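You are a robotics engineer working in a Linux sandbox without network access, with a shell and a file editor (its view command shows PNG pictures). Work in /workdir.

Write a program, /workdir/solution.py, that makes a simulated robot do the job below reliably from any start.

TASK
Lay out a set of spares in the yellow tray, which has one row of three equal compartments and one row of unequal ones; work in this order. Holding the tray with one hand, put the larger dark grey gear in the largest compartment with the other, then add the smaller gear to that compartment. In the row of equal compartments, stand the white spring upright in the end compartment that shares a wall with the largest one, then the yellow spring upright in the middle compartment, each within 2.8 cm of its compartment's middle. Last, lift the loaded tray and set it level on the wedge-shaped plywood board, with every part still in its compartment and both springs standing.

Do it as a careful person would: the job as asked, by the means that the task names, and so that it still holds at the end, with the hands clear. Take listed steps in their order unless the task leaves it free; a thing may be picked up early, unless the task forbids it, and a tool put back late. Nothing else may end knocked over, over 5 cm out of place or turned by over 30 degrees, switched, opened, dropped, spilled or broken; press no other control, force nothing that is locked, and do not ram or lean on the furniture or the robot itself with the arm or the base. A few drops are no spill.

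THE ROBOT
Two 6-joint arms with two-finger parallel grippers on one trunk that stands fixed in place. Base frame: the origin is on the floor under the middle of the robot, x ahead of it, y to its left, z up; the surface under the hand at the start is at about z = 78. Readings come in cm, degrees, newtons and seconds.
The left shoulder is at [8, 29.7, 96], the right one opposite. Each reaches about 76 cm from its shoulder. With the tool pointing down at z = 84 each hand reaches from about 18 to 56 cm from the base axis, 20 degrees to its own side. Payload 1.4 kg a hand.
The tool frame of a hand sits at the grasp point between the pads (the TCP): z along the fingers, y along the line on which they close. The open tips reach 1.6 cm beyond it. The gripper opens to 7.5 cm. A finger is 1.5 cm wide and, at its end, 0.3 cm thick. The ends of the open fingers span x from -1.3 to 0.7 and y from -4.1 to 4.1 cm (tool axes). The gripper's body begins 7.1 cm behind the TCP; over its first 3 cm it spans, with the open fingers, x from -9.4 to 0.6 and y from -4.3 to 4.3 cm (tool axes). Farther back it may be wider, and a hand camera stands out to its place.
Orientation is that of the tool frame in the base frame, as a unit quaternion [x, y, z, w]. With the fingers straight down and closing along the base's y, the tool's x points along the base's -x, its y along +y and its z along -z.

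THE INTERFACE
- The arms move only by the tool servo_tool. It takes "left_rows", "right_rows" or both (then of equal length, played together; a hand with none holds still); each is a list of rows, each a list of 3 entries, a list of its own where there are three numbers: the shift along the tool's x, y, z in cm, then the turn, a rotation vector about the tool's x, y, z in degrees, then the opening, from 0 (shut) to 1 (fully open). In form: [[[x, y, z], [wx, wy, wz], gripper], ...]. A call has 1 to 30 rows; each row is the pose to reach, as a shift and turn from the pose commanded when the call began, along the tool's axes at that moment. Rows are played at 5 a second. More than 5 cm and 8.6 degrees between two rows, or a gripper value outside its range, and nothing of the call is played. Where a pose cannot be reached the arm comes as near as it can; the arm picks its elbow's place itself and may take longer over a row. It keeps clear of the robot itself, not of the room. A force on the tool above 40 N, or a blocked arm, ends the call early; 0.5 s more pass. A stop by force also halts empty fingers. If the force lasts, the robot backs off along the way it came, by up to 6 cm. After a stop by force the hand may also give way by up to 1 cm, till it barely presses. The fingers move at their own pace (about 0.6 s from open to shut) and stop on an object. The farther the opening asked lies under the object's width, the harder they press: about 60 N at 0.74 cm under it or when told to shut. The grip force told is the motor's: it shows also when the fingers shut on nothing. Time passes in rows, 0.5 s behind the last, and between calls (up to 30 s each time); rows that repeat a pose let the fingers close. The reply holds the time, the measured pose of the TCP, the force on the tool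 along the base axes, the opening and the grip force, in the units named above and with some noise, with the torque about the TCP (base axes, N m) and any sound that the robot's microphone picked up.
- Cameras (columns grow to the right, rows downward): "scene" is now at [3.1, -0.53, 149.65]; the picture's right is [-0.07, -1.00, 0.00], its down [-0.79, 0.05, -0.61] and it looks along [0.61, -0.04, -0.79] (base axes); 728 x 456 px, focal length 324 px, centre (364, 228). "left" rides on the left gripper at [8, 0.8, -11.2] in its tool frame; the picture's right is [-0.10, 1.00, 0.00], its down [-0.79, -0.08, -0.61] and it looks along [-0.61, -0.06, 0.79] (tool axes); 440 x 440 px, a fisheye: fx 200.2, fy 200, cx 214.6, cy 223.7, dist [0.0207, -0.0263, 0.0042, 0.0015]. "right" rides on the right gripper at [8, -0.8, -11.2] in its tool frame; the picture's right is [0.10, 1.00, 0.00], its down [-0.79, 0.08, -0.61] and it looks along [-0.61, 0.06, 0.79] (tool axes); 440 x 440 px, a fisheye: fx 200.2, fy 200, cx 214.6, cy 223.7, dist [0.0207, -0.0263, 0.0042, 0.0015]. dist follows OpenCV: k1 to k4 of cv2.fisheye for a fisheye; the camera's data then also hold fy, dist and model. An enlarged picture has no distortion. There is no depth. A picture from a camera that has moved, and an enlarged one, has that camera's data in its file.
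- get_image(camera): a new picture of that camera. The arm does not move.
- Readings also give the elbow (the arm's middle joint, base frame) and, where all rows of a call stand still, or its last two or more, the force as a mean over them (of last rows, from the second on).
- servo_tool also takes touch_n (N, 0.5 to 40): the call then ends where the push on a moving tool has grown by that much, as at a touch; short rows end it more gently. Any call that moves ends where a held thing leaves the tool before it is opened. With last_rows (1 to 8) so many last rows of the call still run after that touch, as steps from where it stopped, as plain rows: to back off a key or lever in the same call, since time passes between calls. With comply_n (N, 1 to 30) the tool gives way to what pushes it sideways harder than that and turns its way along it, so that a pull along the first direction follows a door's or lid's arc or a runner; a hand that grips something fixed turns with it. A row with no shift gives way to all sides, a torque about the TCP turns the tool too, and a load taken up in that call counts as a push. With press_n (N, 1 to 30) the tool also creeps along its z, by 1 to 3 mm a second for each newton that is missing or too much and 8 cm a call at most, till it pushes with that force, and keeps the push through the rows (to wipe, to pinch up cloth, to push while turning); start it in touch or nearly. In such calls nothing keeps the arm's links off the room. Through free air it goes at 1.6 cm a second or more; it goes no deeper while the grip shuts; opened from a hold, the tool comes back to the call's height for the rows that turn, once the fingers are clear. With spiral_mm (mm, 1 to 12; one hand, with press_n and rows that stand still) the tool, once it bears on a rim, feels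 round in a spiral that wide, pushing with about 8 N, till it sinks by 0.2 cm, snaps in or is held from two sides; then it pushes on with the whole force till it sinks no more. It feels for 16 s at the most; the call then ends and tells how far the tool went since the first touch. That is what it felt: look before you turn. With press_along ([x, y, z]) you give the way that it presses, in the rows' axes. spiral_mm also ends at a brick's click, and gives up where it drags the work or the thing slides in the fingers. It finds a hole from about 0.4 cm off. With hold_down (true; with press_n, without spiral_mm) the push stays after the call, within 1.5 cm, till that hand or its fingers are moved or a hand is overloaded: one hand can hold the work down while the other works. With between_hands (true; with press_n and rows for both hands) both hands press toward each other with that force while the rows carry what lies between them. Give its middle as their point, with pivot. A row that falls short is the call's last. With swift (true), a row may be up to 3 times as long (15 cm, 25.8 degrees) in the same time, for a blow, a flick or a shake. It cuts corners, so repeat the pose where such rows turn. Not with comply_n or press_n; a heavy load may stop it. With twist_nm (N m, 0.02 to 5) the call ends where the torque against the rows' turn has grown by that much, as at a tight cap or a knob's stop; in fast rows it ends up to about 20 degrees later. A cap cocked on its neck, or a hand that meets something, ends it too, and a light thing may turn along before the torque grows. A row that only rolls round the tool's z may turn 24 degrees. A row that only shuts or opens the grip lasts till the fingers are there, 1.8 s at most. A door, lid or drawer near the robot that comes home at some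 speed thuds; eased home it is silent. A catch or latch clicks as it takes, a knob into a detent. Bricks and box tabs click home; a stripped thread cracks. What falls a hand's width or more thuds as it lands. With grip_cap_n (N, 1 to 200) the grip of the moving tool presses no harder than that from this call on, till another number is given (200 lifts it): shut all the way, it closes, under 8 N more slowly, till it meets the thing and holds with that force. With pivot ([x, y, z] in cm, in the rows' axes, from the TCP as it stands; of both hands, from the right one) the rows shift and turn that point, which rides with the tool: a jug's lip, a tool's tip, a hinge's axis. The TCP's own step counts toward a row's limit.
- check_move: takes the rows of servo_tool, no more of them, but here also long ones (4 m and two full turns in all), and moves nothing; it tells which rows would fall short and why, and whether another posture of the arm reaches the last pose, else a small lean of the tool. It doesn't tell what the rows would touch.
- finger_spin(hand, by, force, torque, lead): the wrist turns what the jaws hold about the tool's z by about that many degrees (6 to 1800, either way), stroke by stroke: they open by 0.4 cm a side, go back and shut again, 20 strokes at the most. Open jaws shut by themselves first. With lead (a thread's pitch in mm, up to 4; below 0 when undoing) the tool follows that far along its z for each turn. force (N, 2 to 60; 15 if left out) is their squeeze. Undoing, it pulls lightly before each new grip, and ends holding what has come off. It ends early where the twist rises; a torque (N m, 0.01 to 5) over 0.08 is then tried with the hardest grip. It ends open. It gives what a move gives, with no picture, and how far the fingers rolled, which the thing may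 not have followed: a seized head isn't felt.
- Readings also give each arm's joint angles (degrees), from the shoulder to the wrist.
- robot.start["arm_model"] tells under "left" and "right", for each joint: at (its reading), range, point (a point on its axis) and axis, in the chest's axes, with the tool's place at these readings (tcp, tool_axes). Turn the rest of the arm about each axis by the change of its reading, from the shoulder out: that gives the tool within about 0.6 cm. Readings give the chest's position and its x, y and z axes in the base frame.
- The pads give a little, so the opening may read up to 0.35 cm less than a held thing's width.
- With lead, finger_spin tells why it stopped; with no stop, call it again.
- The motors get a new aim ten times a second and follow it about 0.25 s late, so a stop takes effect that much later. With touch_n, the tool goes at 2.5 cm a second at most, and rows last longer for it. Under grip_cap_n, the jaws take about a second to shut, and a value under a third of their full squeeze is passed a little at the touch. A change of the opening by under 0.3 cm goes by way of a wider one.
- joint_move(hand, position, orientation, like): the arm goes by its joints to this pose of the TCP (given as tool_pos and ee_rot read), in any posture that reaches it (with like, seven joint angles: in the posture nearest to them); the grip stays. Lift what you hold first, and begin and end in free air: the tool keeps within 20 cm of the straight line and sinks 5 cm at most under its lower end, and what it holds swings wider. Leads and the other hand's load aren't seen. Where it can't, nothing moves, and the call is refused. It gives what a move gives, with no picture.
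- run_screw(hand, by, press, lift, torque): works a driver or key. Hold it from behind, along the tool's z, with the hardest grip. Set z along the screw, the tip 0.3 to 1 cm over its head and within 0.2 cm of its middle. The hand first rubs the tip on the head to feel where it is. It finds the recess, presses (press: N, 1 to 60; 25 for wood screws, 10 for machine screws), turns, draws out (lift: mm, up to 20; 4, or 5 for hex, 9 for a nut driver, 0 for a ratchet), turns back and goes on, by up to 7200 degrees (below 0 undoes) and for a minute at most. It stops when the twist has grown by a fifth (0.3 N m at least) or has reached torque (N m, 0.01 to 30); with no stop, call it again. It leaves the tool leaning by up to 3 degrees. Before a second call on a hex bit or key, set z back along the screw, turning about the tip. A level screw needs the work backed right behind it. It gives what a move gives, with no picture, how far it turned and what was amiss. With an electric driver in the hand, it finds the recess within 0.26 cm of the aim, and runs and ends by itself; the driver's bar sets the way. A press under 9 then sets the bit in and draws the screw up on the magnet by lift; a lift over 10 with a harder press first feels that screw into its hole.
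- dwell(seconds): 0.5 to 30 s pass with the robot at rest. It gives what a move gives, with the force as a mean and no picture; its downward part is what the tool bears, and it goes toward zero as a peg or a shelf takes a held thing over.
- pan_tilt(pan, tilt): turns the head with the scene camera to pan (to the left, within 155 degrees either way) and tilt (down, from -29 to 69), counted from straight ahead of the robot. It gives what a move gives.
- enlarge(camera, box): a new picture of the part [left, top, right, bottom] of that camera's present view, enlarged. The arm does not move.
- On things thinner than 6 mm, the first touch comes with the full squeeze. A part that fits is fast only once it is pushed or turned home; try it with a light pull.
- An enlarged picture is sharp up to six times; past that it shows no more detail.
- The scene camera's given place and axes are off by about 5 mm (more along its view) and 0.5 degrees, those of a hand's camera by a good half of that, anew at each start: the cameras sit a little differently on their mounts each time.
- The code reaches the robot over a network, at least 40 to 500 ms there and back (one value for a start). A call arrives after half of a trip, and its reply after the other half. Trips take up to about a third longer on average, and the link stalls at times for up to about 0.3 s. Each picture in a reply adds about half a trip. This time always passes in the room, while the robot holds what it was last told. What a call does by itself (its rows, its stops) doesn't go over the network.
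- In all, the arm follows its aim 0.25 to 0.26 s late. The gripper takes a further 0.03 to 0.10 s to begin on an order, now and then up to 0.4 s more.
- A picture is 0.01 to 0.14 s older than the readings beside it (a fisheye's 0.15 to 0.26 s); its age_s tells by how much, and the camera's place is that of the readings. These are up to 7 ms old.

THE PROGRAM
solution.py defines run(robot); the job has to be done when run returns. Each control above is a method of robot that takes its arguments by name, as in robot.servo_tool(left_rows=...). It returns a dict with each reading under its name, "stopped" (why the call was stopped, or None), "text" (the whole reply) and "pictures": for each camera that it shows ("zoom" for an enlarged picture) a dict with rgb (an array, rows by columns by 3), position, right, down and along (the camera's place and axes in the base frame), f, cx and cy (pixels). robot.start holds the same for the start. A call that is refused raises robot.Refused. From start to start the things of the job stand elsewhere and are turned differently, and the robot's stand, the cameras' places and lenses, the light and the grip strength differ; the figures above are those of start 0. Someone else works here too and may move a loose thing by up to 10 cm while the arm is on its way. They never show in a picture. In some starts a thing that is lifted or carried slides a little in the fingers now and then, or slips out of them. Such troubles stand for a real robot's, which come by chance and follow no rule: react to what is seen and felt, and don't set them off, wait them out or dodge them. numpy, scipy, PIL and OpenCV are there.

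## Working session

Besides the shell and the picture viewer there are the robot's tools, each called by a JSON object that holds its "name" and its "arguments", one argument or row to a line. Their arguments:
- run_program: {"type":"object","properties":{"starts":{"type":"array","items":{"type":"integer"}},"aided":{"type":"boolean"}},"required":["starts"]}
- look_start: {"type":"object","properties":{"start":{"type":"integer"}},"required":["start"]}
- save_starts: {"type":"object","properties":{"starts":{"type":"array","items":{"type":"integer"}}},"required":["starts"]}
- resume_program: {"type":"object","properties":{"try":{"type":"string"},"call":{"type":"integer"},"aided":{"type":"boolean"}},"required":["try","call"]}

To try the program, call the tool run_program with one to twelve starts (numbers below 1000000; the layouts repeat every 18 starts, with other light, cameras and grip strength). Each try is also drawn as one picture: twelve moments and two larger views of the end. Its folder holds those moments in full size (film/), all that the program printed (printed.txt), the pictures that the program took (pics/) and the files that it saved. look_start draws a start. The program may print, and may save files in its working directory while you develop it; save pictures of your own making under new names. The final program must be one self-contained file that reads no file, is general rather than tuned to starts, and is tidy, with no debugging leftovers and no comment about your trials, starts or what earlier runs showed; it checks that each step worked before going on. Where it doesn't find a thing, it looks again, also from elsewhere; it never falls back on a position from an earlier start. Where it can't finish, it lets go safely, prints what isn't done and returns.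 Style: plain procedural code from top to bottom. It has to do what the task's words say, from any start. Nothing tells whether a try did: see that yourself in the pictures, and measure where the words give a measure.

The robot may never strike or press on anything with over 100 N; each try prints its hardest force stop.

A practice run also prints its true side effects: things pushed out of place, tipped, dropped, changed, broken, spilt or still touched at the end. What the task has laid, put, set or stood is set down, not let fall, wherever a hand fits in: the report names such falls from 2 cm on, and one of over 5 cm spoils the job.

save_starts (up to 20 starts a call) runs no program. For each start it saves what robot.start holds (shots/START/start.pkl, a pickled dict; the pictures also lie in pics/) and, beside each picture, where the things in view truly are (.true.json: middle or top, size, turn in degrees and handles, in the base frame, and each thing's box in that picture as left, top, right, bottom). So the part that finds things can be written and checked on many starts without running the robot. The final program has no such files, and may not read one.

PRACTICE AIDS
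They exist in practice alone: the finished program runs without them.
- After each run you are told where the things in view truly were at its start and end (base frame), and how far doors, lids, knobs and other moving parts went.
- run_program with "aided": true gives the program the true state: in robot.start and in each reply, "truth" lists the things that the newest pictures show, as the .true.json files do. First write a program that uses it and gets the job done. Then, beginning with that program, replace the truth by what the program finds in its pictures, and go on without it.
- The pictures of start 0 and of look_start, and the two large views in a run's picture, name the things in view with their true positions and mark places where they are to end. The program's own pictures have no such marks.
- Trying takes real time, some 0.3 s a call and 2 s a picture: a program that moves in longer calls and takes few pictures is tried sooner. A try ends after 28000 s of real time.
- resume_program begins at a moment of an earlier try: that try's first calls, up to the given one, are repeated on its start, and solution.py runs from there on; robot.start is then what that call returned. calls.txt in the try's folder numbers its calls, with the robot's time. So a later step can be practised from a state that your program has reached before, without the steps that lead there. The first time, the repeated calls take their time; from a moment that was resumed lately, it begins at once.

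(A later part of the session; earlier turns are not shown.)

```bash
cd /workdir && cat src/b_vision.py
```

```text
# ---------------------------------------------------------------- pictures

def picture_from(reply, key):
    picture = dict(reply["pictures"][key])
    axes = Rotation.from_matrix(np.array([picture["right"], picture["down"], picture["along"]]).T)
    picture["pose"] = frame(picture["position"], axes.as_matrix())
    picture["clear"] = np.ones(picture["rgb"].shape[:2], np.uint8)
    return picture


def reposed(picture, motion):
    return dict(picture, pose=motion @ picture["pose"])


def project(picture, points):
    seen = (points - picture["pose"][:3, 3]) @ picture["pose"][:3, :3]
    if picture.get("model") == "fisheye":
        off = np.hypot(seen[..., 0], seen[..., 1]) + 1e-9
        angle = np.arctan2(off, seen[..., 2])
        scale = angle * np.polyval(np.r_[picture["dist"][::-1], 1], np.minimum(angle, 1.3) ** 2) / off
    else:
        scale = 1 / np.maximum(seen[..., 2], 0.1)
    focal = np.array([picture["f"], picture.get("fy", picture["f"])])
    return seen[..., :2] * scale[..., None] * focal + [picture["cx"] - 0.5, picture["cy"] - 0.5]


def sample(image, pixels):
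    pixels = pixels.astype(np.float32)
    return cv2.remap(image, pixels[..., 0], pixels[..., 1], cv2.INTER_LINEAR)


def pixels_per_cm(picture, point):
    ray = point - picture["pose"][:3, 3]
    return picture["f"] / max(norm(ray) if picture.get("model") == "fisheye" else ray @ picture["pose"][:3, 2], 5)


def blur(image, sigma):
    return cv2.GaussianBlur(image.astype(np.float32), (0, 0), sigma)


def morph(image, operation, size):
    size = int(size) // 2 * 2 + 1
    image = image.astype(np.uint8) if image.dtype == bool else image
    return cv2.morphologyEx(image, operation, cv2.getStructuringElement(cv2.MORPH_ELLIPSE, (size, size)))


def yellowness(rgb):
    rgb = rgb.astype(np.float32)
    return (np.minimum(rgb[..., 0], rgb[..., 1]) - rgb[..., 2]) / (rgb.max(-1) + 12)


def blobs(mask):
    """The connected pieces of a mask, largest first."""
    _, labels, stats, _ = cv2.connectedComponentsWithStats(mask.astype(np.uint8))
    return [labels == i + 1 for i in np.argsort(-stats[1:, cv2.CC_STAT_AREA])[:6]]


def outline(picture, points, count=56):
    """Evenly spread points on the outline that a convex body shows, with their outward normals in the picture."""
    pixels = project(picture, points)
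    order = cv2.convexHull(pixels.astype(np.float32), returnPoints=False)[:, 0]
    order = np.r_[order, order[0]]
    sides = np.diff(pixels[order], axis=0)
    ends = np.r_[0, np.cumsum(norm(sides))]
    at = (np.arange(count) + 0.5) / count * ends[-1]
    along = sides[np.searchsorted(ends, at) - 1]
    spread = np.stack([np.interp(at, ends, points[order, k]) for k in range(3)], 1)
    return spread, along[:, ::-1] * [1, -1] / norm(along)[:, None]


def outline_scores(picture, layers, pixels, normals, gap, bridge=1):
    """For each row of pixels on an outline, the share of it across which one of the layers falls off outward.

    Breaks in the outline, as between teeth or coils, are bridged over so many points.
    """
    inner, outer = pixels - gap * normals, pixels + gap * normals
    within, without = (ndimage.maximum_filter1d([sample(layer, side) for layer in layers], bridge, mode="wrap")
                       for side in (inner, outer))
    shown = sample(picture["clear"], inner) * sample(picture["clear"], outer)
    return (np.tanh((within - without).max(0)) * shown).sum(1) / np.maximum(shown.sum(1), 0.4 * len(normals))


# ---------------------------------------------------------------- the bench from above

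MAP_SCALE = 6
MAP_X, MAP_Y = np.arange(24, 82, 1 / MAP_SCALE), np.arange(-76, 76, 1 / MAP_SCALE)
MAP = lattice(MAP_X, MAP_Y, [BENCH]).reshape(len(MAP_X), len(MAP_Y), 3)


def from_above(picture, grid):
    """The picture laid on a level grid of points, and where it covers them."""
    size = grid.shape[1::-1]
    pixels = cv2.resize(project(picture, grid).astype(np.float32), None, fx=2, fy=2)
    rgb = cv2.resize(sample(picture["rgb"], pixels).astype(np.float32), size, interpolation=cv2.INTER_AREA)
    return rgb, cv2.resize(sample(picture["clear"].astype(np.float32), pixels), size) > 0.999


def mosaic(pictures, height=0.0):
    rgb, covered = np.zeros(MAP.shape, np.float32), np.zeros(MAP.shape[:2], bool)
    for picture in pictures:
        part, shown = from_above(picture, MAP + [0, 0, height])
        rgb[shown] = part[shown]
        covered |= shown
    return rgb, covered


def on_map(layer, points):
    rows = np.clip(((points[..., 0] - MAP_X[0]) * MAP_SCALE + 0.5).astype(int), 0, len(MAP_X) - 1)
    columns = np.clip(((points[..., 1] - MAP_Y[0]) * MAP_SCALE + 0.5).astype(int), 0, len(MAP_Y) - 1)
    return layer[rows, columns]


def distance_from(mask):
    """Each map cell's distance from the mask; below zero inside it."""
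    return (ndimage.distance_transform_edt(~mask) - ndimage.distance_transform_edt(mask)) / MAP_SCALE


def mottle(rgb, shown):
    """The faint pattern of the bench top, evened out, and where it shows."""
    light = np.log(rgb.mean(-1) + 8)
    calm = morph(blur(light, 0.8), cv2.MORPH_GRADIENT, 3) < 0.14
    mask = morph(shown & calm & (yellowness(rgb) < 0.1) & (rgb.mean(-1) > 35), cv2.MORPH_ERODE, 5).astype(np.float32)

    def mean(image, sigma):
        return blur(image * mask, sigma) / (blur(mask, sigma) + 1e-5)

    pattern = mean(light, 0.8) - mean(light, 2.5)
    pattern -= mean(pattern, 2.5)
    pattern /= np.sqrt(mean(pattern ** 2, 4) + 1e-6)
    return np.clip(pattern, -2, 2) * mask, mask


def bench_layout(rgb, covered):
    """The x of the bench's front edge, and the map cells that show something other than its bare top."""
    light = np.log(blur(rgb.mean(-1), 0.7) + 8)
    middle = abs(MAP_Y) < 45
    usable = morph(covered, cv2.MORPH_ERODE, 9)[:, middle]
    rise = np.median((np.roll(light, -2, 0) - np.roll(light, 2, 0))[:, middle] * usable, 1)
    level = np.median(light[:, middle], 1)
    lasting = np.minimum(rise, np.roll(level, -6) - np.roll(level, 6)) * (MAP_X < 52)
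    steps = np.flatnonzero((lasting > min(0.08, 0.5 * lasting.max())) & (rise == ndimage.maximum_filter1d(rise, 7)))
    edge = MAP_X[steps[-1]] if len(steps) else MAP_X[0]
    top = covered & (MAP[..., 0] > edge + 0.5)
    near = top & (MAP[..., 0] < edge + 25)
    tint = rgb / (rgb.mean(-1, keepdims=True) + 8)
    odd = (norm(tint - np.median(tint[near], 0)) > 0.22) | (light < np.median(light[near]) - 0.7)
    far = odd & top & (MAP[..., 0] > edge + 34)
    if far.any():  # the flat mat is not in the way
        odd &= ~((MAP[..., 0] > edge + 31) & (norm(tint - np.median(tint[far], 0)) < 0.25) & (abs(light - np.median(light[far])) < 0.6))
    return edge, morph(ndimage.binary_fill_holes(morph(odd & top, cv2.MORPH_OPEN, 5)), cv2.MORPH_OPEN, 7) > 0


def wood_and_bench(rgb, where):
    """Which of the cells show plywood, and which bare bench."""
    tint = rgb / (rgb.mean(-1, keepdims=True) + 8)
    grey = where & (yellowness(rgb) < 0.05)
    tint -= np.median(tint[grey], 0) if grey.any() else 0
    warm, red = tint[..., 0] - tint[..., 2], tint[..., 0] - tint[..., 1]
    wood = (warm > 0.25) & (red > 0.27 * warm) & (red < 0.72 * warm) & (yellowness(rgb) < 0.4)
    return where & wood, where & (norm(tint) < 0.08)


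def find_board(pictures):
    """The corners of the plywood board, or None."""
    wood, _ = wood_and_bench(*mosaic(pictures, BOARD_THICKNESS))
    for blob in blobs(morph(wood, cv2.MORPH_OPEN, 5)):
        hull = cv2.convexHull(MAP[blob][:, :2].astype(np.float32))
        area = blob.sum() / MAP_SCALE ** 2
        if 160 < area < 260 and area > 0.9 * cv2.contourArea(hull):
            return cv2.approxPolyDP(hull, 0.25, True)[:, 0].astype(float)
    return None


def refit_board(pictures, corners):
    """The corners of the partly hidden board: as they were, unless wood now shows beside them."""
    rgb, shown = mosaic(pictures, BOARD_THICKNESS)
    outside = outside_board(corners, MAP)
    wood, bare = wood_and_bench(rgb, shown & (outside < 12) & (rgb.mean(-1) > 60))
    wood = morph(wood, cv2.MORPH_OPEN, 7) > 0
    if (wood & (outside > 0.8)).sum() < 5 * MAP_SCALE ** 2:
        return corners
    evidence = np.float32(wood - 0.5 * bare)
    axis = span(16, 1 / MAP_SCALE)
    best = evidence[outside < 0].sum() + 5 * MAP_SCALE ** 2, corners
    for yaw in range(0, 360, 4):
        shape = (corners - corners.mean(0)) @ turn([0, 0, yaw])[:2, :2]
        stencil = np.float32(outside_board(shape, lattice(axis, axis)) < 0).reshape(len(axis), -1)
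        scores = cv2.filter2D(evidence, -1, stencil, borderType=cv2.BORDER_CONSTANT)
        best = max(best, (scores.max(), shape + MAP.reshape(-1, 3)[scores.argmax(), :2]), key=lambda fit: fit[0])
    return best[1]


# ---------------------------------------------------------------- the tray

def tray_outline(eye):
    """Points on the tray's outline as seen from an eye, and the way it runs there, all in the tray's frame."""
    rim, normals = tray_rim(0.4)
    foot, top = rim - TRAY_TAPER * normals + [0, 0, 0.15], rim + [0, 0, TRAY_HEIGHT - 0.15]
    facing = ((eye - top) * (normals - [0, 0, TRAY_TAPER / TRAY_HEIGHT])).sum(1) > 0.08 * norm(eye - top)
    points, ways = [np.where(facing[:, None], foot, top)], [np.cross([0, 0, 1], normals)]
    for up in (-1, 1):
        for i in np.flatnonzero(np.roll(facing, up) & ~facing):
            points.append(np.linspace(foot[i], top[i], 12)[1:-1])
            ways.append(np.tile([0, 0, up], (10, 1)))
    return np.vstack(points), np.vstack(ways)


def tray_edges(picture, tray, reach):
    """Points of the tray's outline, the pixels within reach where the yellow really ends, and the normals there."""
    points, ways = tray_outline(apply(np.linalg.inv(tray), picture["pose"][:3, 3]))
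    pixels = project(picture, apply(tray, points))
    along = project(picture, apply(tray, points + 0.05 * ways)) - pixels
    across = along[:, ::-1] * [-1, 1] / (norm(along)[:, None] + 1e-9)
    steps = span(reach * pixels_per_cm(picture, tray[:3, 3]) + 3, 0.5)
    strips = pixels[:, None] + steps[:, None] * across[:, None]
    rgb = sample(blur(picture["rgb"], 0.7), strips)
    chroma = rgb[..., :2].mean(-1) - rgb[..., 2]
    fall = chroma[:, 4:-8] - chroma[:, 8:-4]
    inside, outside = rgb[:, :-12], rgb[:, 12:]
    plain = (yellowness(inside) > 0.3) & (yellowness(outside) < np.minimum(0.33, yellowness(inside) - 0.2))
    sharp = fall > 0.42 * (chroma[:, :-12] - chroma[:, 12:])  # a wall seen edge-on mirrors the bench and fades into it
    fall = fall * (plain & sharp & (outside.max(-1) > 45) & (sample(picture["clear"], strips)[:, 12:] > 0))
    weight = np.maximum(fall - 0.6 * fall.max(1, keepdims=True), 0)
    weight *= abs(np.arange(fall.shape[1]) - fall.argmax(1)[:, None]) < 5
    found = fall.max(1) > 10
    offset = (weight * steps[6:-6]).sum(1) / (weight.sum(1) + 1e-9)
    return points[found], (pixels + offset[:, None] * across)[found], across[found]


def softened(misses, scale):
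    """Misses whose squares grow only slowly beyond the scale, so that outliers do little harm."""
    return np.sign(misses) * scale * np.sqrt(np.log1p((misses / scale) ** 2))


def fit_tray(picture, guess, slack=(5, 5, 0, 0, 0, 20), reaches=(1.5, 0.7, 0.35, 0.25)):
    """Shift and turn the tray, by about as much as the slack allows, till it fits; also gives the share that does."""
    def posed(trial):
        return nudge(trial * slack, guess[:3, 3]) @ guess

    def misses(trial):
        return ((project(picture, apply(posed(trial), points)) - pixels) * across).sum(1) / scale

    scale, change = pixels_per_cm(picture, guess[:3, 3]), np.zeros(6)
    for reach in reaches:
        points, pixels, across = tray_edges(picture, posed(change), reach)
        if len(points) < 12:
            return guess, 0.0
        change = least_squares(lambda trial: np.r_[softened(misses(trial), reach / 4), 0.12 * trial], change).x
    return posed(change), (abs(misses(change)) < 0.1).sum() / len(tray_rim(0.4)[0])


def cross_wall_contrast(picture, tray):
    """How clearly the bright top edges of the cross walls show where this pose of the tray puts them."""
    light, total = np.log(blur(picture["rgb"][..., 1], 0.6) + 8), 0.0
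    for (x, y0), (_, y1) in CROSS_WALLS:
        points = lattice(x + span(0.5, 0.05), np.linspace(y0 + 0.8, y1 - 0.8, 16), [TRAY_HEIGHT - 0.1])
        profile = np.median(sample(light, project(picture, apply(tray, points)).reshape(-1, 16, 2)), 1)
        total += (profile[4:-4] - np.maximum(profile[:-8], profile[8:])).max()
    return total


def find_tray(pictures):
    """The rough pose of the tray, or None."""
    rgb, _ = mosaic(pictures, TRAY_HEIGHT / 2)
    mask = morph(morph(yellowness(rgb) > 0.4, cv2.MORPH_CLOSE, 3), cv2.MORPH_OPEN, 2.6 * MAP_SCALE)
    for blob in blobs(mask):
        if blob.sum() / MAP_SCALE ** 2 < 90:
            break
        (x, y), _, yaw = cv2.minAreaRect(MAP[blob][:, :2].astype(np.float32))
        picture = best_picture(pictures, np.array([x, y, BENCH]))
        fits = [fit_tray(picture, level_frame(x, y, yaw + by), (5, 5, 1.5, 0, 0, 20), (2.5, 1.2, 0.6, 0.25))
                for by in (0, 90)]
        tray, share = max(fits, key=lambda fit: fit[1] - abs(fit[0][2, 3] - BENCH) / 30)
        if share > 0.35:
            return max((tray, tray @ level_frame(0, 0, 180, 0)), key=lambda pose: cross_wall_contrast(picture, pose))
    return None


def standing_tray(picture, tray, board):
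    """The exact pose of the tray: on the bench, on the board, or aslant over the board's edge."""
    tray = level_frame(*tray[:2, 3], yaw_of(tray))
    if outside_board(board, apply(tray, tray_points())).min() > 0:
        return fit_tray(picture, tray)[0]
    if outside_board(board, tray[:3, 3]) < -2:
        return fit_tray(picture, raised(tray, BOARD_THICKNESS))[0]
    return fit_tray(picture, raised(tray, BOARD_THICKNESS / 2), (5, 5, 0.1, 3, 3, 20))[0]


def best_picture(pictures, point):
    """The picture in which the point lies farthest from the border."""
    def room(picture):
        pixel = project(picture, point)
        return min(pixel.min(), (picture["rgb"].shape[1::-1] - pixel).min())
    return max(pictures, key=room)


def head_correction(picture, tray):
    """The motion of the head camera, in its own axes, that makes the tray stand level on the bench."""
    seen, share = fit_tray(picture, tray, (5, 5, 1.5, 0.8, 0.8, 20), (0.6, 0.3, 0.25))
    if share < 0.6:
        return np.eye(4)
    motion = level_frame(*seen[:2, 3], yaw_of(seen)) @ np.linalg.inv(seen)
    camera = motion @ picture["pose"]
    camera[:2, 3] = picture["pose"][:2, 3]
    return np.linalg.inv(picture["pose"]) @ camera


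# ---------------------------------------------------------------- gears and springs

def standing_out(layer, size):
    """How far what is narrower than size rises over its surroundings, less the picture's grain."""
    rise = cv2.morphologyEx(layer, cv2.MORPH_TOPHAT, np.ones((int(size) // 2 * 2 + 1,) * 2, np.uint8))
    return rise - 1.8 * np.percentile(rise, 35)


def part_layers(rgb, name, scale):
    """Where the picture looks like a gear's steel or a spring's coils, and layers that fall off at the part's outline."""
    rgb = blur(rgb, max(0.7, 0.035 * scale))
    red, green, blue = np.moveaxis(np.log(rgb + 15), -1, 0)
    yellow = np.clip(yellowness(rgb), 0, 0.6) / 0.2
    if name in GEARS:
        light = np.maximum(red, green)
        dark = (np.percentile(light, 70) - light) / 0.35
        violet = blur(np.maximum((red + blue) / 2 - green, -0.1), 0.06 * scale) / 0.04
        steel = (dark > 1.9 + 0.3 * yellow) | (standing_out(violet, 3.2 * scale) > 1.5 - 0.9 * np.clip(dark, 0, 1))
        steel = morph(morph(steel, cv2.MORPH_OPEN, 0.15 * scale), cv2.MORPH_CLOSE, 0.9 * scale)
        return morph(steel, cv2.MORPH_OPEN, 0.6 * scale) > 0, [dark, violet, -yellow]
    if name == "white spring":
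        white = np.log(rgb.min(-1) * np.clip(1.3 - yellow / 1.5, 0, 1) + 60) / 0.2
        layers = [white, np.minimum(red - blue, 0.1) / 0.07]
    else:
        layers = [yellow, (red - green) / 0.045]
    wire = np.max([standing_out(layer, 0.6 * scale) for layer in layers], 0) > 0.5
    if name == "yellow spring":
        wire |= (yellow > 0.8) & (ndimage.uniform_filter(np.float32(yellow > 0.8), int(8 * scale)) < 0.22)
    coils = morph(wire, cv2.MORPH_CLOSE, scale) > 0
    holes = ndimage.label(~coils)[0]
    coils |= np.bincount(holes.ravel())[holes] < 3 * scale ** 2
    return morph(coils, cv2.MORPH_OPEN, 0.7 * scale) > 0, layers


def share_at(picture, mask, pixels):
    """For each row of pixels, the share of them that lies in the mask."""
    shown = sample(picture["clear"], pixels)
    return (sample(mask.astype(np.uint8), pixels) * shown).sum(1) / np.maximum(shown.sum(1), 0.3 * shown.shape[1])


def cropped(picture, point, reach):
    middle = project(picture, point)
    half, size = reach * pixels_per_cm(picture, point), np.array(picture["rgb"].shape[1::-1])
    (x0, y0), (x1, y1) = np.clip(middle - half, 0, size - 8).astype(int), np.clip(middle + half, 8, size).astype(int)
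    return dict(picture, rgb=picture["rgb"][y0:y1, x0:x1], clear=picture["clear"][y0:y1, x0:x1].copy(),
                cx=picture["cx"] - x0, cy=picture["cy"] - y0)


def covered_by(picture, points):
    """The pixels that a convex body covers."""
    hull = cv2.convexHull(np.clip(project(picture, points), -5000, 5000).round().astype(np.int32))
    return cv2.fillConvexPoly(np.zeros_like(picture["clear"]), hull, 1) > 0


def colours_agree(picture, name, pose):
    """Whether the colours within the outline of a part at this pose are that part's."""
    rgb, shown = picture["rgb"], picture["clear"] > 0
    inside = covered_by(picture, apply(pose, part_points(name)))
    around = (morph(inside, cv2.MORPH_DILATE, 1.6 * pixels_per_cm(picture, pose[:3, 3])) > 0) & ~inside
    inside, around = rgb[inside & shown], rgb[around & shown]
    if not len(inside) or not len(around):
        return False
    usual = np.percentile(rgb[..., 0], 70)
    darkest, whitest = np.percentile(inside[:, 0], 15) / usual, np.percentile(inside.min(-1), 85) / usual
    if name in GEARS:
        red, green, _ = np.percentile(inside, 60, 0)
        return np.percentile(inside[:, 0], 6) < 0.3 * usual and red < 1.2 * green + 3
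    yellow = (yellowness(inside) < 0.3).mean() < 0.1 + 0.75 * (yellowness(around) < 0.3).mean()
    return yellow if name == "yellow spring" else not yellow and darkest + whitest > 1.2


def fit_part(picture, name, poses, reach, gaps):
    """Slide each of the poses level, by up to reach, till the part fits the picture; gives the best and its score.

    gaps tells how far points are from other things.
    """
    scale = pixels_per_cm(picture, poses[0][:3, 3])
    alike, layers = part_layers(picture["rgb"], name, scale)
    near = morph(alike, cv2.MORPH_DILATE, 0.8 * scale)
    core = np.outer(span(0.35, 0.175), [0, 0, PARTS[name]["height"]])
    halo = 0.15 if name in GEARS else 0.3
    fits = [(pose, 0.0) for pose in poses]
    for reach, step, gap in ((reach, 0.16, 0.18), (0.2, 0.04, 0.1)):
        soft = [blur(layer, 0.4 * gap * scale) for layer in layers]
        tried = [(poses[0], 0.0)]
        for pose, _ in fits:
            shifts = lattice(span(reach, step), span(reach, step), [0])[:, None]
            shifts = shifts[sample(near, project(picture, pose[:3, 3] + shifts))[:, 0] > 0]
            shifts = shifts[(gaps(apply(pose, core) + shifts) > 0.45 * PARTS[name]["radius"]).all(1)]
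            if not len(shifts):
                continue
            points, normals = outline(picture, apply(pose, part_points(name)), 96)
            pixels = project(picture, points + shifts)
            middle = pixels.mean(1, keepdims=True)
            inner = middle + (pixels - middle) * np.resize([0.35, 0.85, 0.65], len(points))[:, None]
            filled = share_at(picture, alike, inner) - 0.8 * share_at(picture, alike, pixels + halo * scale * normals)
            scores = np.clip(1.3 * filled - 0.15, 0, 1) * outline_scores(picture, soft, pixels, normals, max(gap * scale, 1.2), 5)
            tried.append((shifted(pose, shifts[scores.argmax(), 0]), float(scores.max())))
        fits = sorted(tried, key=lambda fit: -fit[1])[:4]
    return fits[0]


def resting(name, place, yaw=0.0, lean=0.0):
    """The pose of a part over a place on the floor: upright, or tipped by lean toward yaw."""
    rotation = turn([0, 0, yaw]) @ turn([0, lean, 0])
    return frame(np.add(place, [0, 0, -(part_points(name) @ rotation[2]).min()]), rotation)


def upright(pose):
    return abs(pose[2, 2]) > 0.95


def likely_places(pictures, name, allowed):
    """The places on the bench where a patch that looks like the part stands out most from all that is round it."""
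    def as_layer(picture):
        scale = picture["f"] * -picture["pose"][2, 2] / (picture["pose"][2, 3] - BENCH)
        return dict(picture, rgb=np.dstack(3 * [part_layers(picture["rgb"], name, scale)[0].astype(np.float32)]))

    layer, covered = mosaic(map(as_layer, pictures), PARTS[name]["height"] / 2)
    layer = blur(layer[..., 0], 0.45 * MAP_SCALE)
    layer = cv2.morphologyEx(layer, cv2.MORPH_TOPHAT, np.ones((1, 8 * MAP_SCALE + 1), np.uint8))  # drops the seam
    radius = (2.3 if name in GEARS else 3.3) * MAP_SCALE
    around = [np.roll(layer, (round(radius * np.cos(a)), round(radius * np.sin(a))), (0, 1))
              for a in np.linspace(0, 2 * np.pi, 12, endpoint=False)]
    rise = (layer - np.sort(around, 0)[-4]) * (allowed & (morph(covered, cv2.MORPH_ERODE, 3 * MAP_SCALE) > 0))
    peaks = (rise == morph(rise, cv2.MORPH_DILATE, 3 * MAP_SCALE)) & (rise > 0.3)
    return MAP[peaks][np.argsort(-rise[peaks])[:8]]


# ---------------------------------------------------------------- the hands, by sight

def mask_hand(picture, tool, width):
    """Mark the pixels that a gripper at this pose hides."""
    bodies = [finger_corners(width, side, FINGER[i:i + 2]) for side in (-1, 1) for i in range(len(FINGER) - 1)]
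    bodies += [lattice((-9.6, 0.6), np.linspace(-1, 1, 7) * max(4.6, width / 2 + 2.4), (-9.2, -5.8)),
               lattice((-7.5, -1.3), (-3.1, 0, 3.1), (-26, -16, -9))]
    for body in bodies:
        pixels = np.clip(project(picture, apply(tool, body)), -5000, 5000)
        hull = cv2.convexHull(pixels.round().astype(np.int32))
        cv2.fillConvexPoly(picture["clear"], hull, 0)
        cv2.polylines(picture["clear"], [hull], True, 0, max(2, int(0.25 * pixels_per_cm(picture, tool[:3, 3]))))


def fingertip_offset(picture, tool, width):
    """How far the fingertips show from where the hand camera's data put them, in the tool's axes, and a score."""
    scale = pixels_per_cm(picture, tool[:3, 3])
    edges = [outline(picture, apply(tool, finger_corners(width, side, FINGER[:2])), 70) for side in (-1, 1)]
    points, normals = (np.vstack(part) for part in zip(*edges))
    front = apply(np.linalg.inv(tool), points)[:, 2] > 0.15
    light = np.log(picture["rgb"] + 10.0)
    dark, grey = -light.max(-1) / 0.6, -np.minimum(np.ptp(light, axis=-1), 0.4) / 0.12
    offset, score = np.zeros(3), 0.0
    for reach, step, gap in ((0.96, 0.12, 0.16), (0.24, 0.03, 0.06)):
        shifts = offset + lattice(span(reach, step), span(reach, step), span(reach, step))
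        pixels = project(picture, points[front] + shifts[:, None] @ tool[:3, :3].T)
        soft = [blur(layer, 0.5 * gap * scale) for layer in (dark, grey)]
        scores = outline_scores(picture, soft, pixels, normals[front], gap * scale)
        best = np.argmax(scores - step * norm(shifts) ** 2)
        offset, score = shifts[best], scores[best]
    return offset, score


def match_patches(picture, bench_pattern, bench_mask, reach):
    """Patches of the bench in a hand picture: where its pose puts them and where they lie on the map."""
    camera, half = picture["pose"][:3, 3], 12
    sight = min(2.4 * (camera[2] - BENCH) + 6, 34)
    rows, columns = (np.flatnonzero(abs(axis - at) < sight + 4) for axis, at in zip((MAP_X, MAP_Y), camera))
    if min(len(rows), len(columns)) < 4 * half:
        return np.zeros((0, 3)), np.zeros((0, 3))
    grid = MAP[np.ix_(rows, columns)]
    rgb, shown = from_above(picture, grid)
    pattern, mask = mottle(rgb, shown & (norm(grid[..., :2] - camera[:2]) < sight))
    known = np.pad(bench_pattern, reach)[rows[0]:, columns[0]:]
    box = (2 * half + 1,) * 2
    usable = (cv2.blur(mask, box) > 0.55) & (cv2.blur(bench_mask[np.ix_(rows, columns)], box) > 0.4)
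    placed, mapped = [], []
    for i, j in lattice(range(half, len(rows) - half, 10), range(half, len(columns) - half, 10)):
        if not usable[i, j]:
            continue
        match = cv2.matchTemplate(known[i - half:i + half + 2 * reach + 1, j - half:j + half + 2 * reach + 1],
                                  pattern[i - half:i + half + 1, j - half:j + half + 1], cv2.TM_CCORR_NORMED)
        a, b = np.unravel_index(match.argmax(), match.shape)
        if 0 < a < 2 * reach and 0 < b < 2 * reach and 0.27 < match[a, b] < 0.999:
            fine = [0.5 * (m[0] - m[2]) / (m[0] + m[2] - 2 * m[1] - 1e-9)
                    for m in (match[a - 1:a + 2, b], match[a, b - 1:b + 2])]
            placed.append(grid[i, j])
            mapped.append(grid[i, j] + np.array([a + fine[0] - reach, b + fine[1] - reach, 0]) / MAP_SCALE)
    return np.reshape(placed, (-1, 3)), np.reshape(mapped, (-1, 3))


def camera_change(camera, placed, mapped, tolerance):
    """The small motion of a camera that brings most patches to their places on the map, and how many."""
    def landing(change):
        eye, rays = camera + change[:3], (placed - camera) @ turn(change[3:]).T
        return (eye + rays * (BENCH - eye[2]) / rays[:, 2:] - mapped)[:, :2]

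    prior = np.diag(0.03 / np.array([1, 1, 1, 3, 3, 3]))
    start = landing(np.zeros(6))
    slopes = np.stack([(landing(0.01 * unit) - start) / 0.01 for unit in np.eye(6)], -1)
    draws = np.random.default_rng(0).integers(len(placed), size=(600, 3))
    rows, misses = slopes[draws].reshape(-1, 6, 6), start[draws].reshape(-1, 6, 1)
    across = rows.transpose(0, 2, 1)
    changes = -np.linalg.solve(across @ rows + 9 * prior @ prior, across @ misses)[..., 0]
    agreeing = norm(start + np.einsum("nij,kj->kni", slopes, changes)) < tolerance
    best = agreeing.sum(1).argmax()
    change, good = changes[best], agreeing[best]
    for _ in range(2):
        change = least_squares(lambda trial: np.r_[landing(trial)[good].ravel(), prior @ trial], change,
                               loss="soft_l1", f_scale=0.06).x
        good = norm(landing(change)) < tolerance
    return change, int(good.sum())


def register(picture, bench_pattern, bench_mask):
    """The motion that takes a hand picture's pose to its true one, or None if the bench's pattern isn't found."""
    for reaches in ((9, 4, 3), (22, 12, 6, 3)):
        motion, count = np.eye(4), 0
        for reach in reaches:
            moved = reposed(picture, motion)
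            placed, mapped = match_patches(moved, bench_pattern, bench_mask, reach)
            if len(placed) < 8:
                count = 0
                break
            change, count = camera_change(moved["pose"][:3, 3], placed, mapped, 0.3 if reach > 4 else 0.17)
            motion = nudge(change, moved["pose"][:3, 3]) @ motion
        if count >= max(25, 0.6 * len(placed)):
            return motion
    return None
```

```bash
cd /workdir && cat src/c_motion.py src/d_look.py
```

```text
# ---------------------------------------------------------------- the arms

def new_arm(start, hand):
    """An arm's geometry and all that is kept track of for it."""
    model, chest = start["arm_model"][hand], np.array(start["chest position"])
    points, axes = model["point"] + chest, np.array(model["axis"])
    wrist = points[6] + axes[6] * ((points[5] - points[6]) @ axes[6])
    outward = np.cross(axes[1], [0, 0, 1])
    links = np.array([points[3] - points[1], points[4] - points[3], wrist - points[4]])
    leans = np.degrees(np.arctan2(links @ outward, links[:, 2]))
    limits = np.delete(np.array(model["range"], float), 2, 0)
    limits[2, 0] = LEAST_ELBOW_BEND
    return dict(hand=hand, base=np.r_[points[0, :2], points[1, 2]], step=(points[1] - points[0]) @ outward,
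                lengths=norm(links), zero=wrap(np.diff(np.r_[0, leans]) - np.array(model["at"])[[1, 3, 4]]),
                wrist=np.array(model["tool_axes"]) @ (wrist - model["tcp"] - chest), sense=axes[0, 2], limits=limits,
                lead=np.zeros(6), shift=np.zeros(3), twist=np.zeros(3), tip_offset=None,
                opening=FULL_OPEN, holds=None, in_hand=None, claim=None, parked=False)


def joints_for(arm, poses):
    rotation = poses[..., :3, :3]
    wrist = poses[..., :3, 3] + rotation @ arm["wrist"] - arm["base"]
    azimuth = np.arctan2(wrist[..., 1], wrist[..., 0])
    outward = np.stack([np.cos(azimuth), np.sin(azimuth), 0 * azimuth], -1)
    sideways = np.einsum("...i,...ij->j...", np.cross([0, 0, 1], outward), rotation)
    pitch = np.arctan2((rotation[..., 2] * outward).sum(-1), rotation[..., 2, 2]) % (2 * np.pi)
    upper, fore, last = arm["lengths"]
    out = norm(wrist[..., :2]) - arm["step"] - last * np.sin(pitch)
    up = wrist[..., 2] - last * np.cos(pitch)
    bend = np.arccos(np.clip((out ** 2 + up ** 2 - upper ** 2 - fore ** 2) / (2 * upper * fore), -1, 1))
    lift = np.arctan2(out, up) - np.arctan2(fore * np.sin(bend), upper + fore * np.cos(bend))
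    swing, roll = np.arcsin(np.clip(sideways[2], -1, 1)), np.arctan2(-sideways[0], sideways[1])
    sense = arm["sense"]
    angles = np.stack([sense * azimuth, lift, bend, pitch - lift - bend, np.pi / 2 - sense * swing, -sense * roll], -1)
    return np.degrees(angles) - np.r_[0, arm["zero"], 0, 0]


def pose_for(arm, joints):
    sense, leans = arm["sense"], np.cumsum(joints[1:4] + arm["zero"])
    spin = turn([0, 0, sense * joints[0]])
    rotation = spin @ turn([0, leans[2], 0]) @ turn([sense * (joints[4] - 90), 0, 0]) @ turn([0, 0, sense * joints[5]])
    out, up = arm["lengths"] @ np.sin(np.radians(leans)), arm["lengths"] @ np.cos(np.radians(leans))
    return frame(arm["base"] + spin @ [arm["step"] + out, 0, up] - rotation @ arm["wrist"], rotation)


def azimuth_of(arm, points):
    return np.degrees(np.arctan2(points[..., 1] - arm["base"][1], points[..., 0] - arm["base"][0]))


def tool_pose(position, heading, tilt):
    """The tool with its fingers closing level, pointing down and by tilt toward the heading."""
    return frame(position, turn([0, 0, heading]) @ turn([0, 180 - tilt, 0]))


def corrected(arm, poses, sense=1):
    """From poses as the motors read them to poses on the map, or back with sense -1."""
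    spins = turn(azimuth_of(arm, poses[..., :3, 3])[..., None] * [0, 0, 1])
    poses = poses.copy()
    poses[..., :3, :3] = turn(sense * spins @ arm["twist"]) @ poses[..., :3, :3]
    poses[..., :3, 3] += sense * arm["shift"]
    return poses


def joints_at(arm, poses):
    return joints_for(arm, corrected(arm, np.asarray(poses), -1))


def joint_room(arm, joints):
    """How many degrees are left to the nearest joint limit."""
    return np.minimum(joints - arm["limits"][:, 0], arm["limits"][:, 1] - joints).min(-1)


def hand_pose(arm):
    return corrected(arm, arm["read"])


def take_readings(world, reply):
    for hand in SIDE:
        world[hand]["read"] = frame(reply[f"{hand}_tool_pos"], Rotation.from_quat(reply[f"{hand}_ee_rot"]).as_matrix())
        world[hand]["width"] = reply[f"{hand}_gripper_width"]
    return reply


def play(world, arm, steps, **options):
    """Play rows, given as poses relative to the one now commanded."""
    arm["parked"], origin = False, np.eye(4)
    for first in range(0, len(steps), 30):
        rows = [[step[:3, 3].tolist(), turn_vector(step[:3, :3]).tolist(), float(arm["opening"] / FULL_OPEN)]
                for step in np.linalg.inv(origin) @ steps[first:first + 30]]
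        origin = steps[first:first + 30][-1]
        reply = take_readings(world, world["robot"].servo_tool(**{f"{arm['hand']}_rows": rows}, **options))
        if reply["stopped"]:
            arm["lead"] = np.zeros(6)
            if "left the tool" in reply["stopped"]:
                lost, arm["holds"] = arm["holds"], None
                raise Mishap(f"the {lost or 'load'} has slipped out")
            raise Mishap(f"the {arm['hand']} hand was stopped: {reply['stopped']}")


def paced(arm, poses, speed):
    """A path taken at about this speed in cm/s, starting and ending softly, as one pose a row."""
    lengths = [max(distance, angle / 1.7, 1e-6) for distance, angle in map(apart, poses[:-1], poses[1:])]
    lengths = np.maximum(lengths, abs(np.diff(joints_at(arm, poses), axis=0)).max(1) / 2)
    ends = np.r_[0, np.cumsum(lengths)]
    count = int(ends[-1] / (speed / 5)) + 2
    strides = np.minimum(np.minimum(np.arange(count), np.arange(count)[::-1]) + 1, 3)
    reached = np.cumsum(strides) / strides.sum() * ends[-1]
    pieces = np.minimum(np.searchsorted(ends, reached), len(lengths)) - 1
    return [between(poses[i], poses[i + 1], [(at - ends[i]) / lengths[i]])[0] for i, at in zip(pieces, reached)]


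def follow(world, arm, path, speed):
    """Follow a path on the map. Each joint is led by as much as friction holds it back."""
    before = joints_for(arm, arm["read"])
    wanted = joints_at(arm, paced(arm, path, speed))
    lead, aims = arm["lead"], [pose_for(arm, before + arm["lead"])]
    for joints, step in zip(wanted, np.diff(np.vstack([before, wanted]), axis=0)):
        lead = np.clip(lead + 8 * step, -JOINT_LAG, JOINT_LAG)
        aim = pose_for(arm, joints + lead)
        count = int(max(np.array(apart(aims[-1], aim)) / ROW_LIMITS)) + 1
        aims.extend(between(aims[-1], aim, np.arange(1, count + 1) / count))
    play(world, arm, np.linalg.inv(aims[0]) @ np.array(aims[1:] + 2 * aims[-1:]))
    behind = wanted[-1] + lead - joints_for(arm, arm["read"])
    arm["lead"] = np.where(abs(lead) == JOINT_LAG, lead, np.clip(behind, -JOINT_LAG, JOINT_LAG))


def move(world, arm, target, speed=6.0):
    """Go straight to a pose on the map."""
    if not close_to(hand_pose(arm), target, 0.14, 1.0):
        follow(world, arm, [hand_pose(arm), target], speed)


def set_fingers(world, arm, opening, force=200):
    arm["opening"] = min(opening, FULL_OPEN)
    play(world, arm, np.tile(np.eye(4), (3, 1, 1)), grip_cap_n=force)


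def swing(world, arm, outward):
    """Swing the drawn-in arm round its base, high over the bench."""
    pose = drawn_in(arm, outward)
    joints = joints_for(arm, pose)
    reply = take_readings(world, world["robot"].joint_move(
        hand=arm["hand"], position=pose[:3, 3].tolist(), like=np.insert(joints, 2, 0).tolist(),
        orientation=Rotation.from_matrix(pose[:3, :3]).as_quat().tolist()))
    arm["lead"], arm["parked"] = np.clip(joints - joints_for(arm, arm["read"]), -JOINT_LAG, JOINT_LAG), False
    if reply["stopped"]:
        raise Mishap(f"the {arm['hand']} arm was stopped: {reply['stopped']}")


def drawn_in(arm, outward):
    azimuth = outward * SIDE[arm["hand"]]
    return tool_pose([*(arm["base"][:2] + turn([0, 0, azimuth])[:2, 0] * 33), BENCH + PARK_HEIGHT], azimuth, 20)


def route(arm, start, end, height, bulge=0.0):
    """Poses that lead up to a height, across in a bow and down, drawn in where the arm would be stretched."""
    shares = np.linspace(0, 1, 17)
    azimuths = azimuth_of(arm, np.array([start, end])[:, :3, 3])
    spin = np.diff(azimuths + wrap([yaw_of(start), yaw_of(end)] - azimuths))[0]
    across = between(start, frame(end[:3, 3], turn([0, 0, -spin]) @ end[:3, :3]), shares)
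    across[:, :3, :3] = turn(np.outer(shares, [0, 0, spin])) @ across[:, :3, :3]
    way = end[:3, 3] - start[:3, 3]
    across[:, :3, 3] += np.outer(np.sin(np.pi * shares), np.cross([0, 0, bulge], way) / max(norm(way), 1))
    across[:, 2, 3] = max(BENCH + height, min(start[2, 3], end[2, 3]))
    for _ in range(30):
        stretched = joints_at(arm, across)[:, 2] < EASY_ELBOW_BEND
        inward = arm["base"][:2] - across[:, :2, 3]
        across[:, :2, 3] += 0.4 * stretched[:, None] * inward / norm(inward)[:, None]
        if not stretched.any():
            break
    return np.concatenate([between(start, across[0], [0, 0.33, 0.66]), across, between(across[-1], end, [0.33, 0.66, 1])])


# ---------------------------------------------------------------- looking

def head_look(world, point, focal):
    """An enlarged picture from the head camera, round a point and with about this focal length."""
    scene = world["scene"]
    size = np.array(scene["rgb"].shape[1::-1])
    half = size / 2 * scene["f"] / focal
    middle = np.clip(project(scene, np.asarray(point, float)), half, size - half)
    box = [int(edge) for edge in np.r_[middle - half, middle + half]]
    picture = picture_from(world["robot"].enlarge(camera="scene", box=box), "zoom")
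    picture["pose"] = picture["pose"] @ world["head_fix"]
    return without_hands(picture, world)


def turn_head(world, pan):
    take_readings(world, world["robot"].pan_tilt(pan=pan, tilt=HEAD_TILT))
    world["scene"] = picture_from(world["robot"].get_image(camera="scene"), "scene")


def without_hands(picture, world):
    for hand in SIDE:
        if not world[hand]["parked"]:
            mask_hand(picture, hand_pose(world[hand]), world[hand]["width"])
    return picture


def hand_picture(world, arm, picture):
    """A picture from a hand's camera, placed on the map."""
    picture = reposed(picture, hand_pose(arm) @ frame(-arm["tip_offset"]) @ np.linalg.inv(arm["read"]))
    return without_hands(picture, world)


def hand_look(world, arm):
    """A picture from a hand's camera. The bench's pattern in it corrects the hand's pose.

    A large correction is checked with a later picture, as the arm may still have been swaying.
    """
    for again in range(3):
        if again:
            take_readings(world, world["robot"].dwell(seconds=1))
        picture = hand_picture(world, arm, picture_from(world["robot"].get_image(camera=arm["hand"]), arm["hand"]))
        motion = register(picture, *world["mottle"])
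        if motion is not None:
            picture, believed, read = reposed(picture, motion), hand_pose(arm), arm["read"]
            seen = motion @ believed
            arm["shift"] = seen[:3, 3] - read[:3, 3]
            arm["twist"] = turn_vector(seen[:3, :3] @ read[:3, :3].T) @ turn([0, 0, azimuth_of(arm, read[:3, 3])])
        if again if motion is None else close_to(seen, believed, 0.8, 2):
            break
    return picture


def hand_close_up(world, arm, wide, point, reach):
    """An enlargement of the hand camera's present wide picture round a point."""
    half = min(reach * pixels_per_cm(wide, point), 110)
    middle = np.clip(project(wide, point), half, np.array(wide["rgb"].shape[1::-1]) - half)
    box = [int(edge) for edge in np.r_[middle - half, middle + half]]
    return hand_picture(world, arm, picture_from(world["robot"].enlarge(camera=arm["hand"], box=box), "zoom"))


def floor_under(world, points):
    """The height of what bears a thing at these points: the tray's floor, the board or the bench."""
    floor = BENCH + BOARD_THICKNESS * (outside_board(world["board"], points) < 0)
    return np.where(outside_tray(world["tray"], points) < 0, world["tray"][2, 3] + TRAY_FLOOR, floor)


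def clear_view(world, picture, name, point, reach):
    """The picture round a point, with the walls and the other parts that stand before it masked."""
    picture, tray = cropped(picture, point, reach), world["tray"]
    camera = picture["pose"][:3, 3]
    eye, behind = apply(np.linalg.inv(tray), [camera, point])
    for first, last in WALLS:
        across = int(first[1] == last[1])
        if (eye[across] - first[across]) * (behind[across] - first[across]) < 0:
            foot = np.linspace([*first, 0], [*last, 0], 9)
            pixels = project(picture, apply(tray, np.vstack([foot, foot[::-1] + [0, 0, TRAY_HEIGHT]])))
            cv2.fillPoly(picture["clear"], [np.clip(pixels, -5000, 5000).round().astype(np.int32)], 0)
    for other, pose in world["parts"].items():
        if other != name:
            picture["clear"][covered_by(picture, apply(pose, part_points(other)))] = 0
    return picture


def hidden(world, picture, name, pose):
    """Whether walls, fingers or other parts hide much of a part at this pose."""
    view = clear_view(world, picture, name, pose[:3, 3], 4)
    inside = covered_by(view, apply(pose, part_points(name)))
    return view["clear"][inside].sum() <= 0.65 * inside.sum()


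def see_part(world, picture, name, near, reach):
    """The pose in which a part best fits the picture within reach of a point, and the score."""
    def gaps(points):
        return room(world, points, [name, "clutter"])

    place = np.r_[near[:2], floor_under(world, np.r_[near[:2], BENCH])]
    view = clear_view(world, picture, name, resting(name, place)[:3, 3], 1.4 * reach + 4)
    pose, score = fit_part(view, name, [resting(name, place)], reach, gaps)
    if 0.02 < score < 0.75:
        leans = (115,) if name in GEARS else (32, 48, 90) if outside_tray(world["tray"], place) < 2 else (90,)
        poses = [resting(name, place, yaw, lean) for lean in leans for yaw in range(0, 180 if lean == 90 else 360, 12)]
        fallen, fallen_score = fit_part(view, name, poses + [resting(name, place, 0, 180)], reach + 0.6, gaps)
        if 0.82 * fallen_score > score:
            pose, score = fallen, 0.82 * fallen_score
    if reach > 1 and score > 0.2:
        return see_part(world, picture, name, pose[:3, 3], 0.8)
    score *= colours_agree(view, name, pose)
    return resting(name, np.r_[pose[:2, 3], place[2]]) if name in GEARS else pose, score


def look_at_part(world, arm, name):
    """Correct a part's pose with a hand's camera, as far as it is in sight."""
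    pose = world["parts"][name]
    picture = hand_close_up(world, arm, hand_look(world, arm), pose[:3, 3], 4.8)
    seen, score = see_part(world, picture, name, pose[:3, 3], 0.9)
    if score > 0.5:
        world["parts"][name] = seen
    elif score < 0.25 and not hidden(world, picture, name, pose):
        raise Mishap(f"the {name} is not where it should be")


def find_parts(world, pictures, close_up, stowed):
    """Find the parts not yet known, on the bench or in the tray, the plainest first.

    One that was stowed in the tray is taken to be still there if its place is hidden and it shows nowhere else.
    """
    cells = apply(world["tray"], np.pad(CELLS.mean(1), ((0, 0), (0, 1))))
    depth = MAP[..., 0] - world["edge"]
    bench = (depth > 0.5) & (depth < SEARCH_DEPTH) & (world["clutter"] > 0.3) & (outside_tray(world["tray"], MAP) > 0.3)
    bench &= np.min([norm(MAP[..., :2] - world[hand]["base"][:2]) for hand in SIDE], 0) < 68
    fits = []
    for name in missing_parts(world):
        searches = [(close_up, name, cell, 2.8) for cell in cells]
        searches += [(best_picture(pictures, place), name, place, 1.2) for place in likely_places(pictures, name, bench)]
        fits += [(*see_part(world, *search), search) for search in searches]
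        if name in stowed and name in GEARS and hidden(world, close_up, name, world["tray"] @ stowed[name]):
            fits.append((world["tray"] @ stowed[name], 0.65, (close_up, name, None, 0)))
    while any(score > 0.42 for _, score, _ in fits):
        pose, _, (_, name, _, _) = max(fits, key=lambda fit: fit[1])
        world["parts"][name] = pose
        fits = [fit for fit in fits if fit[2][1] != name]
        for i, (other, _, search) in enumerate(fits):
            if search[3] and norm(other[:3, 3] - pose[:3, 3]) < 4:
                fits[i] = *see_part(world, *search), search


def missing_parts(world):
    return [name for name in PARTS if name not in world["parts"]]


def survey(world):
    """Find everything anew with the head camera, both arms being out of the way."""
    tiles = [head_look(world, [49, y, BENCH], 1000) for y in (46, -46, 0)]
    tray = find_tray(tiles)
    if tray is None:
        raise Unseen("the tray is not in sight")
    close_up = head_look(world, tray[:3, 3] + [0, 0, 2], 1700)
    if "board" not in world:
        fix = head_correction(close_up, tray)
        world["head_fix"] = world["head_fix"] @ fix
        tray = close_up["pose"] @ fix @ np.linalg.inv(close_up["pose"]) @ tray
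        for picture in tiles + [close_up]:
            picture["pose"] = picture["pose"] @ fix
    board = refit_board(tiles, world["board"]) if "board" in world else find_board(tiles)
    if board is None:
        raise Unseen("the board is not in sight")
    tray = standing_tray(close_up, tray, board)
    stowed = {name: np.linalg.inv(world["tray"]) @ world["parts"][name] for name in load_of(world)}
    rgb, covered = mosaic(tiles)
    edge, odd = bench_layout(rgb, covered)
    odd &= morph((yellowness(rgb) > 0.3) & (outside_tray(tray, MAP) < 5), cv2.MORPH_DILATE, 7) == 0
    odd &= (outside_tray(tray, MAP) > 1.5) & (outside_board(board, MAP) > 1.2)
    clutter = (morph(odd, cv2.MORPH_OPEN, 4.2 * MAP_SCALE) > 0) | odd & (MAP[..., 0] > edge + SEARCH_DEPTH)
    world.update(tray=tray, board=board, edge=edge, parts={}, mottle=mottle(rgb, covered & (MAP[..., 0] > edge + 0.5)),
                 clutter=distance_from(clutter | (MAP[..., 0] > MAP_X[-2])))
    find_parts(world, tiles, close_up, stowed)


def see_tray(world, picture, least=0.5):
    """Correct the standing tray's pose from a hand picture; gives the correction."""
    seen, share = fit_tray(picture, world["tray"], (1, 1, 0.3, 1.5, 1.5, 8))
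    if share < least:
        seen = find_tray([head_look(world, world["tray"][:3, 3], 800)])
        if seen is not None:
            put_tray(world, seen)
        raise Mishap("the tray is not where it should be")
    change = level_frame(*seen[:2, 3], yaw_of(seen), world["tray"][2, 3]) @ np.linalg.inv(world["tray"])
    put_tray(world, change @ world["tray"])
    return change


def see_held_tray(world, arm):
    """Measure how the lifted tray lies in the fingers."""
    picture = hand_look(world, arm)
    tray, share = fit_tray(picture, hand_pose(arm) @ arm["in_hand"], (0.5, 0.5, 0.5, 8, 8, 8))
    if share < 0.3 or arm["width"] < LEAST_WALL:
        raise Mishap("the tray does not lie in the fingers as it should")
    arm["in_hand"] = np.linalg.inv(hand_pose(arm)) @ tray


def load_of(world):
    return [name for name, pose in world["parts"].items() if outside_tray(world["tray"], pose[:3, 3]) < 0]


def put_tray(world, tray):
    """Note a new pose of the tray, and of what lies in it."""
    for name in load_of(world):
        world["parts"][name] = tray @ np.linalg.inv(world["tray"]) @ world["parts"][name]
    world["tray"] = tray


def in_place(world, name):
    if name not in world["parts"]:
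        return False
    pose, (low, high) = np.linalg.inv(world["tray"]) @ world["parts"][name], np.array(PARTS[name]["cell"])
    inside = all(low < pose[:2, 3]) and all(pose[:2, 3] < high)
    return inside and (name in GEARS or upright(pose) and norm(pose[:2, 3] - (low + high) / 2) < 2.4)


def on_board(world):
    return "board" in world and norm(world["tray"][:2, 3] - board_middle(world["board"])) < 1.8
```

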